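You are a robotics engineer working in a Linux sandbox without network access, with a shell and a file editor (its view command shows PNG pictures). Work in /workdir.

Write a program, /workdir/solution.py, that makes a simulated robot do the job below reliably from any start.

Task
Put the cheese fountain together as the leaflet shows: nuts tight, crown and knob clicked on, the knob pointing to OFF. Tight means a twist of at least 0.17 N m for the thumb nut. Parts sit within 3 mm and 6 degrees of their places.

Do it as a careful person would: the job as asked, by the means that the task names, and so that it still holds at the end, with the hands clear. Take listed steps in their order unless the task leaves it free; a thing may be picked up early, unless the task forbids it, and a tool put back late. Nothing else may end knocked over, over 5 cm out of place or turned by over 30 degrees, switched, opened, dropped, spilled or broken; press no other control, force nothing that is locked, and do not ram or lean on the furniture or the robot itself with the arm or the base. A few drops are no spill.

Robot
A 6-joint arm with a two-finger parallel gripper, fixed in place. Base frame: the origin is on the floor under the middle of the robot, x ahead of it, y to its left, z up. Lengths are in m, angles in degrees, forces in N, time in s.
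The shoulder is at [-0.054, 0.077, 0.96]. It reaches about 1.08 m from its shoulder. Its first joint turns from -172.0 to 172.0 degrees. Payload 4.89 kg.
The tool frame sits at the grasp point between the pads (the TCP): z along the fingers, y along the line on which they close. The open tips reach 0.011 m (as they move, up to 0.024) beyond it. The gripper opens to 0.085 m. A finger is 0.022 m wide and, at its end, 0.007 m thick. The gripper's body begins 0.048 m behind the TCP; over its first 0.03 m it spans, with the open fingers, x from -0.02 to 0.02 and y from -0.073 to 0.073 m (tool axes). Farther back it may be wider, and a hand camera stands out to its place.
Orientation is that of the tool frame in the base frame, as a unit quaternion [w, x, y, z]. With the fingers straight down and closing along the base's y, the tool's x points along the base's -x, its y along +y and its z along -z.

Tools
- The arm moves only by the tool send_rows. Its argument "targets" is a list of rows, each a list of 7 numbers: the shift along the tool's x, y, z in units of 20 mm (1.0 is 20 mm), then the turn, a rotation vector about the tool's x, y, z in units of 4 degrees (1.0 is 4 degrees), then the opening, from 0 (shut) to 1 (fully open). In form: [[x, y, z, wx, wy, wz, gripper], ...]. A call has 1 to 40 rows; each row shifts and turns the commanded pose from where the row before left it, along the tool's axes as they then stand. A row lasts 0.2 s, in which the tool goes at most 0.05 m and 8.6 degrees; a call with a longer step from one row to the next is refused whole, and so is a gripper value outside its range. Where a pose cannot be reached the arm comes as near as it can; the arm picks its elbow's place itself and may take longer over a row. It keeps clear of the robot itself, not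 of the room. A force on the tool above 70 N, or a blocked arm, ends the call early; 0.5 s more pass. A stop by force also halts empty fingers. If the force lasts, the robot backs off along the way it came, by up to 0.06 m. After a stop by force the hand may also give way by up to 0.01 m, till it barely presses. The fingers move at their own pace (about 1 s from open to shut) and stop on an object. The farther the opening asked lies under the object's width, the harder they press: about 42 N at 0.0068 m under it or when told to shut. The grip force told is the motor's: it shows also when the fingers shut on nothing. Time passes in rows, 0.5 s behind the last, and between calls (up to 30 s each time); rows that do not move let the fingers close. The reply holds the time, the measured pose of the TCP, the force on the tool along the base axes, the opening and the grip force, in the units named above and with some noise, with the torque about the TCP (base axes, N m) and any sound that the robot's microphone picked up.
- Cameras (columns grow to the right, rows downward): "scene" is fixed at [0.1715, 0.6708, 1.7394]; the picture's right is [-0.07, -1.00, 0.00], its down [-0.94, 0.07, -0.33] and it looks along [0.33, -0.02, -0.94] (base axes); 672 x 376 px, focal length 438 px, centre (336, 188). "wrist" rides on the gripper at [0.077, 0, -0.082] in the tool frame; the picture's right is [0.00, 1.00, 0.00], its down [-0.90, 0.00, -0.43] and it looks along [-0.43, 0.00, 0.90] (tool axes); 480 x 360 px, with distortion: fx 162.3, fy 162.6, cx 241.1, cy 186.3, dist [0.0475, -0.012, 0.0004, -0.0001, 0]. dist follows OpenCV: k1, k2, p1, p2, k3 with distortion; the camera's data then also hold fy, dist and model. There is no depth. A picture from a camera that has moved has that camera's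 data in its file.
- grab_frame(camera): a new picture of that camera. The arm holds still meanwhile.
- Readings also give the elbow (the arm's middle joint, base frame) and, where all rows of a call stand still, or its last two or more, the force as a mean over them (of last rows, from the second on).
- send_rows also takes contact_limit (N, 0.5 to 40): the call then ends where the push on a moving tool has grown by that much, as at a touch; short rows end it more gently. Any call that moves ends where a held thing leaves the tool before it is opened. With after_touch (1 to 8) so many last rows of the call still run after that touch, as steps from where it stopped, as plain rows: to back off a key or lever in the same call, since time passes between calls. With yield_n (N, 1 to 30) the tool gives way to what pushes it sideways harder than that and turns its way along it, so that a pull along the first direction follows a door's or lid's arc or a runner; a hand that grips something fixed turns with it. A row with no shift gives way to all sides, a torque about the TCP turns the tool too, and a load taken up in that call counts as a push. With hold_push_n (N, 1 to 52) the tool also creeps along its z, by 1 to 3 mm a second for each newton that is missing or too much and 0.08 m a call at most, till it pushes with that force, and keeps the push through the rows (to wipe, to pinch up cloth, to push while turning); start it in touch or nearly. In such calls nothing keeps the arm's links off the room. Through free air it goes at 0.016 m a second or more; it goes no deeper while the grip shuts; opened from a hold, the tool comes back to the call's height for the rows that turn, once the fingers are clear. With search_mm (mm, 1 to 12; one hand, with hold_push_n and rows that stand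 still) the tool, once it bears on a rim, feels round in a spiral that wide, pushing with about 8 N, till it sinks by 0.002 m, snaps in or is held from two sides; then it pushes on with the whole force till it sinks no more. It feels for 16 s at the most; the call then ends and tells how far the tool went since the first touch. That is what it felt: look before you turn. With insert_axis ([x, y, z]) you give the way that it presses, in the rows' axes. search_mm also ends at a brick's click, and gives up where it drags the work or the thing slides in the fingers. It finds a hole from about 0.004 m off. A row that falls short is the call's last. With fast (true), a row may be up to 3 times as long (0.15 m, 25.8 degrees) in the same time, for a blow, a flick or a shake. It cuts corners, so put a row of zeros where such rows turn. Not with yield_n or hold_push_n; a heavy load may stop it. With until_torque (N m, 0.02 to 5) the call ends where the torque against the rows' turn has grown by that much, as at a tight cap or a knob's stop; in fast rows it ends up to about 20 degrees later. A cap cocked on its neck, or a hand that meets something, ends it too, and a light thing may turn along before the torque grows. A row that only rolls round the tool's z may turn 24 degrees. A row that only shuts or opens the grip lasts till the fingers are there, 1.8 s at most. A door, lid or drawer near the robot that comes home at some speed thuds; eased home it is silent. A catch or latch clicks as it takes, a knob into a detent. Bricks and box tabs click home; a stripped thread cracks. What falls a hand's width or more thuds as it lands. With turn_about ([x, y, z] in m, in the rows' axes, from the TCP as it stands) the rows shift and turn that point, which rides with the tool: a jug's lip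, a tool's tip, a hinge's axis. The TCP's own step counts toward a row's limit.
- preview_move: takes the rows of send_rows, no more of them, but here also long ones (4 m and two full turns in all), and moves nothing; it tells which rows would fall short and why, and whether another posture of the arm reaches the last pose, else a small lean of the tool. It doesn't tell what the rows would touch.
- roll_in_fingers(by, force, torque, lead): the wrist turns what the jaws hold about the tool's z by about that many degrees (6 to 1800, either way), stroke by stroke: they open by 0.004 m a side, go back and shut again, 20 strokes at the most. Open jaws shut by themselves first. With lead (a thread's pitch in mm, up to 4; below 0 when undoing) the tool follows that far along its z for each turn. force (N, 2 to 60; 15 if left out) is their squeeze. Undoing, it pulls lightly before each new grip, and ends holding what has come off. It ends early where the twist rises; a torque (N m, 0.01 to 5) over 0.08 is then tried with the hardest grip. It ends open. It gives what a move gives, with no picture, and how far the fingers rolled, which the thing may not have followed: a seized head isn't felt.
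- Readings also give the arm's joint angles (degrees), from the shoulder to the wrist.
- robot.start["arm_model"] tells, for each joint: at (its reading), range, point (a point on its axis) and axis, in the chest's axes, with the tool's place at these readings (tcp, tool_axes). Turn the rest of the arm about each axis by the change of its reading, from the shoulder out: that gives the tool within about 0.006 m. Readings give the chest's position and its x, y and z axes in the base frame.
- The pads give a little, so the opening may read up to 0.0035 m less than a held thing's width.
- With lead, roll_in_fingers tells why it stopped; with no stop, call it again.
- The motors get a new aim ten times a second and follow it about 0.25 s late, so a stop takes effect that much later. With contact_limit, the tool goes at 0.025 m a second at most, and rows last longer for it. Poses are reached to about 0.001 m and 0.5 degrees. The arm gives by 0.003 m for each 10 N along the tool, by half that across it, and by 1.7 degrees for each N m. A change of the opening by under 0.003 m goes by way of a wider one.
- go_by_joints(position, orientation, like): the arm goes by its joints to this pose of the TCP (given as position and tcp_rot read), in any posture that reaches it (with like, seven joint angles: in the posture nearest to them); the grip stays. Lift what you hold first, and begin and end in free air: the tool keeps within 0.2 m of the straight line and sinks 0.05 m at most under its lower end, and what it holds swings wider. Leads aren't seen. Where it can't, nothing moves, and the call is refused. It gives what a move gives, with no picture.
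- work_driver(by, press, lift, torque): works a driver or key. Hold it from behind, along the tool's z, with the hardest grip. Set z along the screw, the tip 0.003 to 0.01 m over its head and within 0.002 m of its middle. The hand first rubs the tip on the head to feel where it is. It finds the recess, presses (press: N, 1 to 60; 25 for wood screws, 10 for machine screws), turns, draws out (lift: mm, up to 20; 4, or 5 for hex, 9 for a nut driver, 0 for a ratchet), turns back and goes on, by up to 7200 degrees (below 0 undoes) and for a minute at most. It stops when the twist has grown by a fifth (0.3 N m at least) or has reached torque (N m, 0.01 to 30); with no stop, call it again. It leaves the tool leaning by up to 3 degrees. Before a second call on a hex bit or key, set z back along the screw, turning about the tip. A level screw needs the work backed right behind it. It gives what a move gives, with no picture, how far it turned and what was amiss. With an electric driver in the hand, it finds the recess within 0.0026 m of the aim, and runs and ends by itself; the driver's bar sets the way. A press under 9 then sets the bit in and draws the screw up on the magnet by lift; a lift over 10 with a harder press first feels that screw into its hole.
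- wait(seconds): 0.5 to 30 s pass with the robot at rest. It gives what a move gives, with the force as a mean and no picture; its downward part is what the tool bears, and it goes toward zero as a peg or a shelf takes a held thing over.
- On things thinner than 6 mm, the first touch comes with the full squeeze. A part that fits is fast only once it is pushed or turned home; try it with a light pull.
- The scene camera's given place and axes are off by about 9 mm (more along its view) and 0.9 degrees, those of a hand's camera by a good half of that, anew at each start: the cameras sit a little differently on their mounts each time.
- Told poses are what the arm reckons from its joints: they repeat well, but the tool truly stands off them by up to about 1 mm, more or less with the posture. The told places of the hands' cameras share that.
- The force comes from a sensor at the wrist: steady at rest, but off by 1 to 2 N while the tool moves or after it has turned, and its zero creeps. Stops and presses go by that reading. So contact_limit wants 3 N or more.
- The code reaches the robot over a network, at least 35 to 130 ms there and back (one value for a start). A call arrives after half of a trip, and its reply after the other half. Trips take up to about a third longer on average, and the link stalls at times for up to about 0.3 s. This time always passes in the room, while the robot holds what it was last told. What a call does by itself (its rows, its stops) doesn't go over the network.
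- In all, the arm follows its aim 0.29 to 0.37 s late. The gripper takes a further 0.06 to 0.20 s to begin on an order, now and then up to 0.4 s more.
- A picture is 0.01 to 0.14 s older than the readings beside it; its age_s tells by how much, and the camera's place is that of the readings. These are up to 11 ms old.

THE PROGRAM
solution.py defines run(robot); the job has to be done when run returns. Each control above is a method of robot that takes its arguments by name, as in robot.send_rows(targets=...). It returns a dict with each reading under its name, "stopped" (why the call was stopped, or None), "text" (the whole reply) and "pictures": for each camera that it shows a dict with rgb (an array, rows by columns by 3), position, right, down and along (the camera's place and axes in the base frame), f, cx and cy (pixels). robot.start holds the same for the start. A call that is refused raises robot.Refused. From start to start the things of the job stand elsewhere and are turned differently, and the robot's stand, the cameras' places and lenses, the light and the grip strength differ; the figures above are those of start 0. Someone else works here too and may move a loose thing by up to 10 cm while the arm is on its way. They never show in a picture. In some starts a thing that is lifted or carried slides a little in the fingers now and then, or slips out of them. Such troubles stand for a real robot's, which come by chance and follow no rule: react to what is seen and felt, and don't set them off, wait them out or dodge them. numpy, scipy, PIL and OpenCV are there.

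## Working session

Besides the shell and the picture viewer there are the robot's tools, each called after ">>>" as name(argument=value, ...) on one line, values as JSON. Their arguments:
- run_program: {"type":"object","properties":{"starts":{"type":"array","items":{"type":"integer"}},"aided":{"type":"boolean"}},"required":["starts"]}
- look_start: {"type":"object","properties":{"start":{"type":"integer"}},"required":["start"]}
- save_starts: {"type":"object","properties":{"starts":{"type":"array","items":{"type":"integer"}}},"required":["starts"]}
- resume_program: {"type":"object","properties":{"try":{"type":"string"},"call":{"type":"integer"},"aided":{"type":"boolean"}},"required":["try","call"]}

Start 0 reads:
t: 0.0
position: [0.1894, 0.4308, 1.0444]
tcp_rot: [0.0, 0.0, 1.0, 0.0]
force: [0.0, 0.0, 0.0]
wrist_torque: [0.0, 0.0, 0.0]
grip_width: 0.0851
grasp_force: 0.1
joint angles: [55.9, -6.9, 0.0, 111.0, 104.0, 90.0, 55.9]
elbow: [0.0261, -0.0379, 1.382]
chest position: [-0.0001, 0.0001, 0.96]
chest axes: [[1.0, 0.0, 0.0], [0.0, 1.0, 0.0], [0.0, 0.0, 1.0]]
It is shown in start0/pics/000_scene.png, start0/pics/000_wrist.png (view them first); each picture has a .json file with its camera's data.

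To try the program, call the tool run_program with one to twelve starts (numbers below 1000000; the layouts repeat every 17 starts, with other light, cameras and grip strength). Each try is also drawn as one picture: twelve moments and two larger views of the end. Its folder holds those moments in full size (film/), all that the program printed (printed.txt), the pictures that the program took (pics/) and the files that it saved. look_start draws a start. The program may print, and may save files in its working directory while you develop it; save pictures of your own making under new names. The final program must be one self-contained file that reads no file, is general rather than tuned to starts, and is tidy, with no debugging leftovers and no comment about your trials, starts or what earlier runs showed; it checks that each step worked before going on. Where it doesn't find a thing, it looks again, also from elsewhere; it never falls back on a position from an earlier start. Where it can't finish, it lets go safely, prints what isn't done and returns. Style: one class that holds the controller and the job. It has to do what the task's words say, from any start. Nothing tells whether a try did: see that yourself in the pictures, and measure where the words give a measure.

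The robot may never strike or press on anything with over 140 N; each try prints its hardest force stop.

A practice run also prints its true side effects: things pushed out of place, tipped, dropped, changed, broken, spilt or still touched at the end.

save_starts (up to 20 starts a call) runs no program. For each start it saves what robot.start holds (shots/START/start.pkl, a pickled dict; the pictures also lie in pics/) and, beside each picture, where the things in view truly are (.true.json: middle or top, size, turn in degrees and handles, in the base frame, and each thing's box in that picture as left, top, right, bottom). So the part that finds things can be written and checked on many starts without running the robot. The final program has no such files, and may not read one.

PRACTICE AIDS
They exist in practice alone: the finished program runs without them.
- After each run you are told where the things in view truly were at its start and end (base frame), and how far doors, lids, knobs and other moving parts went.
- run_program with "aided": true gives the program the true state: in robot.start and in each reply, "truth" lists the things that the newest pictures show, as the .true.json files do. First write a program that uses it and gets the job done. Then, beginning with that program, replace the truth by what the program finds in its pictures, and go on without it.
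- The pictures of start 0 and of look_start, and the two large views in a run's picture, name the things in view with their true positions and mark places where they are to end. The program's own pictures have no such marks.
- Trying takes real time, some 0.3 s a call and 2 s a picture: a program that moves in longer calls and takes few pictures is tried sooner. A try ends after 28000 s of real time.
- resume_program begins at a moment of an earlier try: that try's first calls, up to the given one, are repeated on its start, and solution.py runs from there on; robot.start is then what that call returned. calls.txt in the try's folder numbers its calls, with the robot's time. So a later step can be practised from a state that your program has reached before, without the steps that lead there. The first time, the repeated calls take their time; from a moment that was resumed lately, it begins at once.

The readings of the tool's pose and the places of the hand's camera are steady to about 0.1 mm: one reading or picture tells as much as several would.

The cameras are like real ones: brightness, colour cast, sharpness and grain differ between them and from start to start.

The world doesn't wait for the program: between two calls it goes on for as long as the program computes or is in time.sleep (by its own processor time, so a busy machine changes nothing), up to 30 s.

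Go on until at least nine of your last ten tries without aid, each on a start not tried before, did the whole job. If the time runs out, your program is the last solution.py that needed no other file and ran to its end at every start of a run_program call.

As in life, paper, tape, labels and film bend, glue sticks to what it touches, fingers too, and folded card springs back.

```bash
cd /workdir; ls -laR . | head -50; cat start0/pics/*.json; nproc; python3 -c "import cv2, scipy, numpy; print(cv2.__version__, scipy.__version__, numpy.__version__)"
```

```text
.:
total 16
drwxr-xr-x  4 agent agent 4096 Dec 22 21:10 .
drwxr-xr-x 22 root  root  4096 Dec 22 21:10 ..
drwxr-xr-x  2 agent agent 4096 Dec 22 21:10 pics
drwxr-xr-x  3 agent agent 4096 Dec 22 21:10 start0

./pics:
total 8
drwxr-xr-x 2 agent agent 4096 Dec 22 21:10 .
drwxr-xr-x 4 agent agent 4096 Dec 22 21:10 ..

./start0:
total 12
drwxr-xr-x 3 agent agent 4096 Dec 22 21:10 .
drwxr-xr-x 4 agent agent 4096 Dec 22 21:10 ..
drwxr-xr-x 2 agent agent 4096 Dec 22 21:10 pics

./start0/pics:
total 732
drwxr-xr-x 2 agent agent   4096 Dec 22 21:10 .
drwxr-xr-x 3 agent agent   4096 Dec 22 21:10 ..
-rw-r--r-- 1 agent agent    199 Jan  1  1970 000_scene.json
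-rw-r--r-- 1 agent agent 438569 Jan  1  1970 000_scene.png
-rw-r--r-- 1 agent agent    274 Jan  1  1970 000_wrist.json
-rw-r--r-- 1 agent agent 286956 Jan  1  1970 000_wrist.png
{"position": [0.1715, 0.6708, 1.7394], "right": [-0.0734, -0.9973, 0.0], "down": [-0.9413, 0.0693, -0.3303], "along": [0.3294, -0.0242, -0.9439], "f": 438.4, "cx": 336.0, "cy": 188.0, "age_s": 0.024}{"position": [0.1122, 0.4302, 1.127], "right": [-0.0012, 1.0, -0.0007], "down": [0.9034, 0.0014, 0.4287], "along": [0.4287, -0.0001, -0.9034], "f": 162.3, "cx": 241.1, "cy": 186.3, "fy": 162.6, "dist": [0.0475, -0.012, 0.0004, -0.0001, 0], "model": "radial", "age_s": 0.046}2
4.12.0 1.16.1 2.3.5
```

View /workdir/start0/pics/000_scene.png

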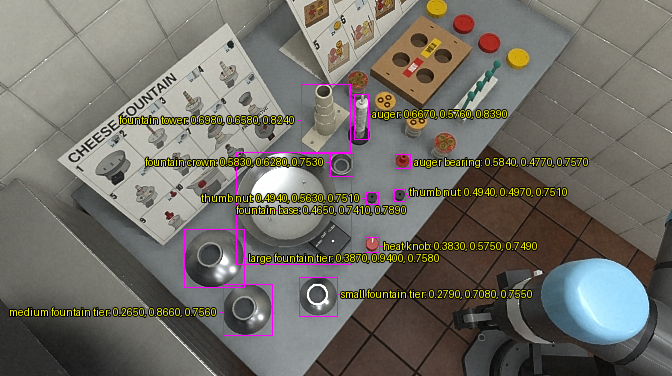

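View /workdir/start0/pics/000_wrist.png

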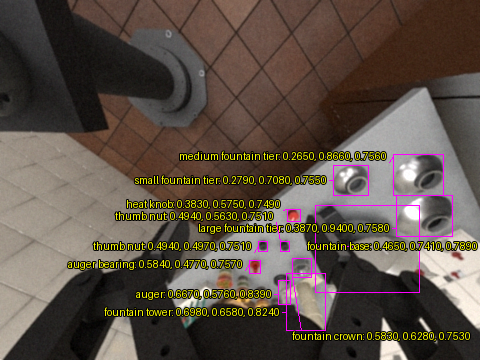

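>>> save_starts(starts=[0,1,2,3,4,5,6,7,8,9,10,11,12,13,14,15,16])

```text
shots/0: start.pkl, pics/000_scene.true.json, pics/000_wrist.true.json
shots/1: start.pkl, pics/000_scene.true.json, pics/000_wrist.true.json
shots/2: start.pkl, pics/000_scene.true.json, pics/000_wrist.true.json
shots/3: start.pkl, pics/000_scene.true.json, pics/000_wrist.true.json
shots/4: start.pkl, pics/000_scene.true.json, pics/000_wrist.true.json
shots/5: start.pkl, pics/000_scene.true.json, pics/000_wrist.true.json
shots/6: start.pkl, pics/000_scene.true.json, pics/000_wrist.true.json
shots/7: start.pkl, pics/000_scene.true.json, pics/000_wrist.true.json
shots/8: start.pkl, pics/000_scene.true.json, pics/000_wrist.true.json
shots/9: start.pkl, pics/000_scene.true.json, pics/000_wrist.true.json
shots/10: start.pkl, pics/000_scene.true.json, pics/000_wrist.true.json
shots/11: start.pkl, pics/000_scene.true.json, pics/000_wrist.true.json
shots/12: start.pkl, pics/000_scene.true.json, pics/000_wrist.true.json
shots/13: start.pkl, pics/000_scene.true.json, pics/000_wrist.true.json
shots/14: start.pkl, pics/000_scene.true.json, pics/000_wrist.true.json
shots/15: start.pkl, pics/000_scene.true.json, pics/000_wrist.true.json
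shots/16: start.pkl, pics/000_scene.true.json, pics/000_wrist.true.json
```

```bash
cd /workdir; ls -R shots | head -30; cat shots/0/pics/*scene.true.json; python3 -c "
import pickle
d=pickle.load(open('shots/0/start.pkl','rb'))
for k,v in d.items():
    if k!='pictures': print(k,v)
for k,v in d['pictures'].items():
    print(k,{a:(b if a!='rgb' else b.shape) for a,b in v.items()})
"
```

```text
shots:
0
1
10
11
12
13
14
15
16
2
3
4
5
6
7
8
9

shots/0:
pics
start.pkl

shots/0/pics:
000_scene.json
000_scene.png
000_scene.true.json
000_wrist.json
000_wrist.png
000_wrist.true.json
{"time_s": 0.0, "things": [{"name": "fountain base", "centre": [0.465, 0.741, 0.789], "size": [0.218, 0.267, 0.098], "yaw": -45.0, "tilt": 0, "foot_top_z": [0.74, 0.838], "box": [236, 152, 351, 264]}, {"name": "auger", "centre": [0.667, 0.576, 0.839], "size": [0.027, 0.027, 0.181], "yaw": -48.0, "tilt": 0, "foot_top_z": [0.749, 0.93], "box": [354, 94, 368, 139]}, {"name": "fountain tower", "centre": [0.698, 0.658, 0.824], "size": [0.14, 0.054, 0.168], "yaw": -42.0, "tilt": 0, "foot_top_z": [0.74, 0.908], "box": [301, 84, 350, 153]}, {"name": "large fountain tier", "centre": [0.387, 0.94, 0.758], "size": [0.136, 0.136, 0.037], "yaw": -45.0, "tilt": 0, "foot_top_z": [0.74, 0.777], "box": [184, 229, 244, 287]}, {"name": "medium fountain tier", "centre": [0.265, 0.866, 0.756], "size": [0.108, 0.108, 0.033], "yaw": -44.0, "tilt": 0, "foot_top_z": [0.74, 0.773], "box": [223, 284, 272, 335]}, {"name": "small fountain tier", "centre": [0.279, 0.708, 0.755], "size": [0.084, 0.084, 0.03], "yaw": -46.0, "tilt": 0, "foot_top_z": [0.74, 0.77], "box": [299, 277, 337, 316]}, {"name": "auger bearing", "centre": [0.584, 0.477, 0.757], "size": [0.035, 0.033, 0.034], "yaw": 8.0, "tilt": 0, "foot_top_z": [0.74, 0.774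], "box": [395, 154, 410, 168]}, {"name": "thumb nut", "centre": [0.494, 0.497, 0.751], "size": [0.025, 0.025, 0.022], "yaw": 20.0, "tilt": 0, "foot_top_z": [0.74, 0.762], "box": [394, 189, 405, 201]}, {"name": "thumb nut", "centre": [0.494, 0.563, 0.751], "size": [0.025, 0.025, 0.022], "yaw": 146.0, "tilt": 0, "foot_top_z": [0.74, 0.762], "box": [366, 192, 378, 204]}, {"name": "fountain crown", "centre": [0.583, 0.628, 0.753], "size": [0.057, 0.057, 0.026], "yaw": -60.0, "tilt": 0, "foot_top_z": [0.74, 0.766], "box": [330, 153, 353, 176]}, {"name": "heat knob", "centre": [0.383, 0.575, 0.749], "size": [0.03, 0.03, 0.018], "yaw": -103.0, "tilt": 0, "foot_top_z": [0.74, 0.758], "box": [365, 237, 379, 252]}]}stopped None
text t: 0.0
position: [0.1894, 0.4308, 1.0444]
tcp_rot: [0.0, 0.0, 1.0, 0.0]
force: [0.0, 0.0, 0.0]
wrist_torque: [0.0, 0.0, 0.0]
grip_width: 0.0851
grasp_force: 0.1
joint angles: [55.9, -6.9, 0.0, 111.0, 104.0, 90.0, 55.9]
elbow: [0.0261, -0.0379, 1.382]
chest position: [-0.0001, 0.0001, 0.96]
chest axes: [[1.0, 0.0, 0.0], [0.0, 1.0, 0.0], [0.0, 0.0, 1.0]]
t 0.0
position [0.1894, 0.4308, 1.0444]
tcp_rot [0.0, 0.0, 1.0, 0.0]
force [0.0, 0.0, 0.0]
wrist_torque [0.0, 0.0, 0.0]
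grip_width 0.0851
grasp_force 0.1
joint angles [55.9, -6.9, 0.0, 111.0, 104.0, 90.0, 55.9]
elbow [0.0261, -0.0379, 1.382]
chest position [-0.0001, 0.0001, 0.96]
chest axes [[1.0, 0.0, 0.0], [0.0, 1.0, 0.0], [0.0, 0.0, 1.0]]
arm_model {'at': [55.94, -6.88, 0.0, 110.96, 104.04, 90.0, 55.93], 'range': [[-170.0, 170.0], [-95.0, 112.0], [0.0, 0.0], [2.0, 164.0], [-66.0, 273.0], [-170.0, 170.0], [-175.0, 175.0]], 'point': [[0.06, 0.0, 0.0], [-0.0543, 0.0773, 0.0], [-0.0543, 0.0773, 0.0], [0.0257, -0.0382, 0.4219], [0.2387, 0.2768, 0.3265], [0.1334, 0.3479, 0.3265], [0.1894, 0.4307, 0.2264]], 'axis': [[0.0, 0.0, 1.0], [-0.8284, 0.5601, 0.0], [0.0, 0.0, 0.0], [-0.8284, 0.5601, 0.0], [0.8284, -0.5601, 0.0], [-0.5601, -0.8284, 0.0009], [-0.0006, -0.0007, -1.0]], 'slides': [False, False, False, False, False, False, False], 'tcp': [0.1893, 0.4306, 0.0844], 'tool_axes': [[-1.0, -0.0002, 0.0006], [-0.0002, 1.0, -0.0007], [-0.0006, -0.0007, -1.0]]}
scene {'position': array([0.1715, 0.6708, 1.7394]), 'right': array([-0.0734, -0.9973,  0.    ]), 'down': array([-0.9413,  0.0693, -0.3303]), 'along': array([ 0.3294, -0.0242, -0.9439]), 'f': 438.4, 'cx': 336.0, 'cy': 188.0, 'age_s': 0.024, 'rgb': (376, 672, 3)}
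wrist {'position': array([0.1122, 0.4302, 1.127 ]), 'right': array([-1.2e-03,  1.0e+00, -7.0e-04]), 'down': array([0.9034, 0.0014, 0.4287]), 'along': array([ 4.287e-01, -1.000e-04, -9.034e-01]), 'f': 162.3, 'cx': 241.1, 'cy': 186.3, 'fy': 162.6, 'dist': array([ 0.0475, -0.012 ,  0.0004, -0.0001,  0.    ]), 'model': 'radial', 'age_s': 0.046, 'rgb': (360, 480, 3)}
```

```bash
cd /workdir; mkdir -p v; python3 -c "
import pickle,json,numpy as np,cv2
ims=[];ws=[]
for s in range(17):
    d=pickle.load(open(f'shots/{s}/start.pkl','rb'))
    im=d['pictures']['scene']['rgb'][:,:,::-1].copy()
    cv2.putText(im,str(s),(5,25),0,1,(0,255,0),2)
    ims.append(im)
    ws.append(d['pictures']['wrist']['rgb'][:,:,::-1].copy())
    t=json.load(open(f'shots/{s}/pics/000_scene.true.json'))
    p=d['pictures']['scene']
    print(s,d['position'],d['tcp_rot'],d['chest position'],d['joint angles'],p['position'],p['along'],p['f'],im.shape,p.get('dist'), d['pictures']['wrist']['f'],d['pictures']['wrist']['rgb'].shape, d['pictures']['wrist']['dist'])
    for th in t['things']: print('    ',th['name'],th['centre'],th['size'],th['yaw'],th['tilt'],th['foot_top_z'], {k:v for k,v in th.items() if k not in ('name','centre','size','yaw','tilt','foot_top_z','box')})
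ims.append(ims[0]*0)
for k in range(3):
    cv2.imwrite(f'v/all{k}.png',np.vstack([np.hstack(ims[k*6+i*2:k*6+i*2+2]) for i in range(3)]))
d=pickle.load(open(f'shots/0/start.pkl','rb'))
cv2.imwrite('v/s0.png',cv2.resize(d['pictures']['scene']['rgb'][:,:480,::-1],None,fx=3.5,fy=3.5,interpolation=cv2.INTER_CUBIC))
"
```

```text
0 [0.1894, 0.4308, 1.0444] [0.0, 0.0, 1.0, 0.0] [-0.0001, 0.0001, 0.96] [55.9, -6.9, 0.0, 111.0, 104.0, 90.0, 55.9] [0.1715 0.6708 1.7394] [ 0.3294 -0.0242 -0.9439] 438.4 (376, 672, 3) None 162.3 (360, 480, 3) [ 0.0475 -0.012   0.0004 -0.0001  0.    ]
     fountain base [0.465, 0.741, 0.789] [0.218, 0.267, 0.098] -45.0 0 [0.74, 0.838] {}
     auger [0.667, 0.576, 0.839] [0.027, 0.027, 0.181] -48.0 0 [0.749, 0.93] {}
     fountain tower [0.698, 0.658, 0.824] [0.14, 0.054, 0.168] -42.0 0 [0.74, 0.908] {}
     large fountain tier [0.387, 0.94, 0.758] [0.136, 0.136, 0.037] -45.0 0 [0.74, 0.777] {}
     medium fountain tier [0.265, 0.866, 0.756] [0.108, 0.108, 0.033] -44.0 0 [0.74, 0.773] {}
     small fountain tier [0.279, 0.708, 0.755] [0.084, 0.084, 0.03] -46.0 0 [0.74, 0.77] {}
     auger bearing [0.584, 0.477, 0.757] [0.035, 0.033, 0.034] 8.0 0 [0.74, 0.774] {}
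     thumb nut [0.494, 0.497, 0.751] [0.025, 0.025, 0.022] 20.0 0 [0.74, 0.762] {}
     thumb nut [0.494, 0.563, 0.751] [0.025, 0.025, 0.022] 146.0 0 [0.74, 0.762] {}
     fountain crown [0.583, 0.628, 0.753] [0.057, 0.057, 0.026] -60.0 0 [0.74, 0.766] {}
     heat knob [0.383, 0.575, 0.749] [0.03, 0.03, 0.018] -103.0 0 [0.74, 0.758] {}
1 [-0.045, 0.4314, 1.0375] [0.001, 0.001, 1.0, 0.001] [-0.0, -0.0001, 0.9601] [86.2, -7.5, 0.0, 112.6, 105.2, 90.1, 86.3] [0.3251 0.3216 1.8204] [ 0.1181  0.2712 -0.9553] 388.9 (376, 672, 3) None 162.3 (360, 480, 3) [ 0.0475 -0.012   0.0004 -0.0001  0.    ]
     fountain base [0.465, 0.67, 0.789] [0.218, 0.267, 0.098] -45.0 0 [0.74, 0.838] {}
     auger [0.676, 0.517, 0.839] [0.027, 0.027, 0.181] -76.0 0 [0.749, 0.93] {}
     fountain tower [0.747, 0.656, 0.824] [0.14, 0.054, 0.168] 21.0 0 [0.74, 0.908] {}
     large fountain tier [0.361, 0.852, 0.758] [0.136, 0.136, 0.037] -133.0 0 [0.74, 0.777] {}
     medium fountain tier [0.199, 0.75, 0.756] [0.108, 0.108, 0.033] -63.0 0 [0.74, 0.773] {}
     small fountain tier [0.275, 0.631, 0.755] [0.084, 0.084, 0.03] -50.0 0 [0.74, 0.77] {}
     auger bearing [0.607, 0.434, 0.757] [0.035, 0.033, 0.034] 99.0 0 [0.74, 0.774] {}
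     thumb nut [0.513, 0.396, 0.751] [0.025, 0.025, 0.022] -112.0 0 [0.74, 0.762] {}
     thumb nut [0.383, 0.481, 0.751] [0.025, 0.025, 0.022] -3.0 0 [0.74, 0.762] {}
     fountain crown [0.545, 0.508, 0.753] [0.057, 0.057, 0.026] -41.0 0 [0.74, 0.766] {}
     heat knob [0.339, 0.561, 0.749] [0.03, 0.03, 0.018] -136.0 0 [0.74, 0.758] {}
2 [0.1752, 0.4997, 1.0554] [0.0, 0.0, 1.0, 0.001] [0.0, -0.0, 0.96] [61.9, 1.7, 0.0, 101.2, 103.0, 90.0, 61.8] [0.2476 0.5987 1.776 ] [ 0.2737  0.1037 -0.9562] 443.2 (376, 672, 3) None 162.3 (360, 480, 3) [ 0.0475 -0.012   0.0004 -0.0001  0.    ]
     fountain base [0.471, 0.757, 0.789] [0.218, 0.267, 0.098] -43.0 0 [0.74, 0.838] {}
     auger [0.636, 0.573, 0.839] [0.027, 0.027, 0.181] -40.0 0 [0.749, 0.93] {}
     fountain tower [0.752, 0.69, 0.824] [0.14, 0.054, 0.168] -145.0 0 [0.74, 0.908] {}
     large fountain tier [0.365, 0.956, 0.758] [0.136, 0.136, 0.037] -39.0 0 [0.74, 0.777] {}
     medium fountain tier [0.212, 0.817, 0.756] [0.108, 0.108, 0.033] -51.0 0 [0.74, 0.773] {}
     small fountain tier [0.28, 0.711, 0.755] [0.084, 0.084, 0.03] -45.0 0 [0.74, 0.77] {}
     auger bearing [0.561, 0.538, 0.757] [0.035, 0.033, 0.034] 129.0 0 [0.74, 0.774] {}
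     thumb nut [0.613, 0.483, 0.751] [0.025, 0.025, 0.022] 42.0 0 [0.74, 0.762] {}
     thumb nut [0.506, 0.505, 0.751] [0.025, 0.025, 0.022] 162.0 0 [0.74, 0.762] {}
     fountain crown [0.589, 0.634, 0.753] [0.057, 0.057, 0.026] 134.0 0 [0.74, 0.766] {}
     heat knob [0.443, 0.493, 0.749] [0.03, 0.03, 0.018] -14.0 0 [0.74, 0.758] {}
3 [-0.0139, 0.5243, 1.0619] [-0.001, -0.002, 1.0, -0.001] [0.0, -0.0, 0.9601] [83.3, 3.9, 0.0, 97.9, 101.7, 89.9, 83.2] [0.0601 0.6464 1.7941] [ 0.418   0.0127 -0.9084] 402.8 (376, 672, 3) None 162.3 (360, 480, 3) [ 0.0475 -0.012   0.0004 -0.0001  0.    ]
     fountain base [0.465, 0.741, 0.789] [0.218, 0.267, 0.098] -45.0 0 [0.74, 0.838] {}
     auger [0.648, 0.671, 0.839] [0.027, 0.027, 0.181] -71.0 0 [0.749, 0.93] {}
     fountain tower [0.783, 0.756, 0.824] [0.14, 0.054, 0.168] -145.0 0 [0.74, 0.908] {}
     large fountain tier [0.369, 0.939, 0.758] [0.136, 0.136, 0.037] -45.0 0 [0.74, 0.777] {}
     medium fountain tier [0.224, 0.852, 0.756] [0.108, 0.108, 0.033] -65.0 0 [0.74, 0.773] {}
     small fountain tier [0.285, 0.701, 0.755] [0.084, 0.084, 0.03] -46.0 0 [0.74, 0.77] {}
     auger bearing [0.476, 0.523, 0.757] [0.035, 0.033, 0.034] 81.0 0 [0.74, 0.774] {}
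     thumb nut [0.622, 0.498, 0.751] [0.025, 0.025, 0.022] 57.0 0 [0.74, 0.762] {}
     thumb nut [0.335, 0.582, 0.751] [0.025, 0.025, 0.022] -83.0 0 [0.74, 0.762] {}
     fountain crown [0.59, 0.601, 0.753] [0.057, 0.057, 0.026] -48.0 0 [0.74, 0.766] {}
     heat knob [0.556, 0.489, 0.749] [0.03, 0.03, 0.018] 14.0 0 [0.74, 0.758] {}
4 [0.2093, 0.5297, 1.0825] [0.0, 0.0, 1.0, 0.0] [-0.0001, 0.0001, 0.9602] [60.2, 6.2, 0.0, 92.4, 98.6, 90.0, 60.1] [0.0977 0.737  1.7437] [ 0.3802 -0.0613 -0.9229] 398.3 (376, 672, 3) None 162.3 (360, 480, 3) [ 0.0475 -0.012   0.0004 -0.0001  0.    ]
     fountain base [0.465, 0.741, 0.789] [0.218, 0.267, 0.098] -45.0 0 [0.74, 0.838] {}
     auger [0.557, 0.481, 0.839] [0.027, 0.027, 0.181] -84.0 0 [0.749, 0.93] {}
     fountain tower [0.731, 0.685, 0.824] [0.14, 0.054, 0.168] -51.0 0 [0.74, 0.908] {}
     large fountain tier [0.384, 0.944, 0.758] [0.136, 0.136, 0.037] -52.0 0 [0.74, 0.777] {}
     medium fountain tier [0.228, 0.828, 0.756] [0.108, 0.108, 0.033] -36.0 0 [0.74, 0.773] {}
     small fountain tier [0.28, 0.711, 0.755] [0.084, 0.084, 0.03] -45.0 0 [0.74, 0.77] {}
     auger bearing [0.385, 0.577, 0.757] [0.035, 0.033, 0.034] -98.0 0 [0.74, 0.774] {}
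     thumb nut [0.257, 0.632, 0.751] [0.025, 0.025, 0.022] -136.0 0 [0.74, 0.762] {}
     thumb nut [0.415, 0.513, 0.751] [0.025, 0.025, 0.022] -67.0 0 [0.74, 0.762] {}
     fountain crown [0.637, 0.632, 0.753] [0.057, 0.057, 0.026] -99.0 0 [0.74, 0.766] {}
     heat knob [0.325, 0.608, 0.749] [0.03, 0.03, 0.018] -28.0 0 [0.74, 0.758] {}
5 [0.0429, 0.5669, 1.0838] [0.0, 0.0, 1.0, 0.0] [0.0, -0.0, 0.96] [78.1, 8.5, 0.0, 89.4, 98.0, 90.0, 78.1] [0.4178 0.274  1.7378] [ 0.0541  0.3024 -0.9516] 392.2 (376, 672, 3) None 162.3 (360, 480, 3) [ 0.0475 -0.012   0.0004 -0.0001  0.    ]
     fountain base [0.43, 0.64, 0.789] [0.218, 0.267, 0.098] -44.0 0 [0.74, 0.838] {}
     auger [0.641, 0.481, 0.839] [0.027, 0.027, 0.181] -46.0 0 [0.749, 0.93] {}
     fountain tower [0.775, 0.631, 0.824] [0.14, 0.054, 0.168] 70.0 0 [0.74, 0.908] {}
     large fountain tier [0.331, 0.835, 0.758] [0.136, 0.136, 0.037] -45.0 0 [0.74, 0.777] {}
     medium fountain tier [0.135, 0.677, 0.756] [0.108, 0.108, 0.033] 43.0 0 [0.74, 0.773] {}
     small fountain tier [0.245, 0.605, 0.755] [0.084, 0.084, 0.03] -45.0 0 [0.74, 0.77] {}
     auger bearing [0.558, 0.411, 0.757] [0.035, 0.033, 0.034] 126.0 0 [0.74, 0.774] {}
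     thumb nut [0.364, 0.444, 0.751] [0.025, 0.025, 0.022] -11.0 0 [0.74, 0.762] {}
     thumb nut [0.611, 0.578, 0.751] [0.025, 0.025, 0.022] 146.0 0 [0.74, 0.762] {}
     fountain crown [0.522, 0.502, 0.753] [0.057, 0.057, 0.026] -27.0 0 [0.74, 0.766] {}
     heat knob [0.472, 0.3, 0.749] [0.03, 0.03, 0.018] -40.0 0 [0.74, 0.758] {}Traceback (most recent call last):
  File "<string>", line 13, in <module>
    for th in t['things']: print('    ',th['name'],th['centre'],th['size'],th['yaw'],th['tilt'],th['foot_top_z'], {k:v for k,v in th.items() if k not in ('name','centre','size','yaw','tilt','foot_top_z','box')})
                                                                ~~^^^^^^^^
KeyError: 'size'
```

View /workdir/v/s0.png

```text
The path /workdir/v/s0.png does not exist. Please provide a valid path.
```

View /workdir/v/all0.png

```text
The path /workdir/v/all0.png does not exist. Please provide a valid path.
```

```bash
cd /workdir; mkdir -p v; python3 -c "
import pickle,json,numpy as np,cv2
ims=[];ws=[]
for s in range(17):
    d=pickle.load(open(f'shots/{s}/start.pkl','rb'))
    im=d['pictures']['scene']['rgb'][:,:,::-1].copy()
    cv2.putText(im,str(s),(5,25),0,1,(0,255,0),2)
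    ims.append(im)
    ws.append(d['pictures']['wrist']['rgb'][:,:,::-1].copy())
    t=json.load(open(f'shots/{s}/pics/000_scene.true.json'))
    p=d['pictures']['scene']
    b=t['things'][0]
    print(s,d['position'],len(t['things']),b['centre'],b['yaw'],b['foot_top_z'])
    for th in t['things']:
        if 'size' not in th: print(th)
ims.append(ims[0]*0)
for k in range(3):
    cv2.imwrite(f'v/all{k}.png',np.vstack([np.hstack(ims[k*6+i*2:k*6+i*2+2]) for i in range(3)]))
d=pickle.load(open(f'shots/0/start.pkl','rb'))
cv2.imwrite('v/s0.png',cv2.resize(d['pictures']['scene']['rgb'][:,:480,::-1],None,fx=3.5,fy=3.5,interpolation=cv2.INTER_CUBIC))
"
```

```text
0 [0.1894, 0.4308, 1.0444] 11 [0.465, 0.741, 0.789] -45.0 [0.74, 0.838]
1 [-0.045, 0.4314, 1.0375] 11 [0.465, 0.67, 0.789] -45.0 [0.74, 0.838]
2 [0.1752, 0.4997, 1.0554] 11 [0.471, 0.757, 0.789] -43.0 [0.74, 0.838]
3 [-0.0139, 0.5243, 1.0619] 11 [0.465, 0.741, 0.789] -45.0 [0.74, 0.838]
4 [0.2093, 0.5297, 1.0825] 11 [0.465, 0.741, 0.789] -45.0 [0.74, 0.838]
5 [0.0429, 0.5669, 1.0838] 13 [0.43, 0.64, 0.789] -44.0 [0.74, 0.838]
{'name': 'mini oven timer dial', 'centre': [-0.061, 0.899, 1.03], 'handles': [[-0.06, 0.9, 1.03]], 'moves': 'turns', 'axis': [0.71, 0.71, 0.0], 'pivot': [-0.053, 0.906, 1.03], 'now': 0.0, 'shut_open': [0.0, 270.0], 'box': [45, 42, 66, 61]}
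{'name': 'mini oven temperature dial', 'centre': [-0.061, 0.899, 1.166], 'handles': [[-0.06, 0.9, 1.166]], 'moves': 'turns', 'axis': [0.71, 0.71, 0.0], 'pivot': [-0.053, 0.906, 1.166], 'now': 0.0, 'shut_open': [0.0, 270.0], 'box': [0, 0, 17, 14]}
6 [0.4755, 0.3997, 1.1151] 16 [0.47, 0.75, 0.789] -45.0 [0.74, 0.838]
7 [0.1828, 0.5497, 1.116] 11 [0.465, 0.741, 0.789] -45.0 [0.74, 0.838]
8 [0.541, 0.1823, 1.0395] 16 [0.571, 0.705, 0.789] -45.0 [0.74, 0.838]
9 [0.3857, 0.2594, 1.0785] 15 [0.465, 0.67, 0.789] -45.0 [0.74, 0.838]
10 [0.1952, 0.5293, 1.012] 11 [0.488, 0.746, 0.789] -48.0 [0.74, 0.838]
11 [0.5726, 0.0992, 1.042] 16 [0.535, 0.67, 0.789] -45.0 [0.74, 0.838]
12 [0.3029, 0.5057, 1.0752] 11 [0.525, 0.623, 0.789] -49.0 [0.74, 0.838]
13 [0.524, 0.3405, 1.0338] 16 [0.465, 0.67, 0.789] -45.0 [0.74, 0.838]
14 [-0.074, 0.5146, 1.0625] 11 [0.373, 0.7, 0.789] -45.0 [0.74, 0.838]
15 [0.3566, 0.2584, 1.086] 12 [0.465, 0.67, 0.789] -45.0 [0.74, 0.838]
16 [0.4234, 0.2663, 1.1014] 16 [0.36, 0.65, 0.789] -46.0 [0.74, 0.838]
```

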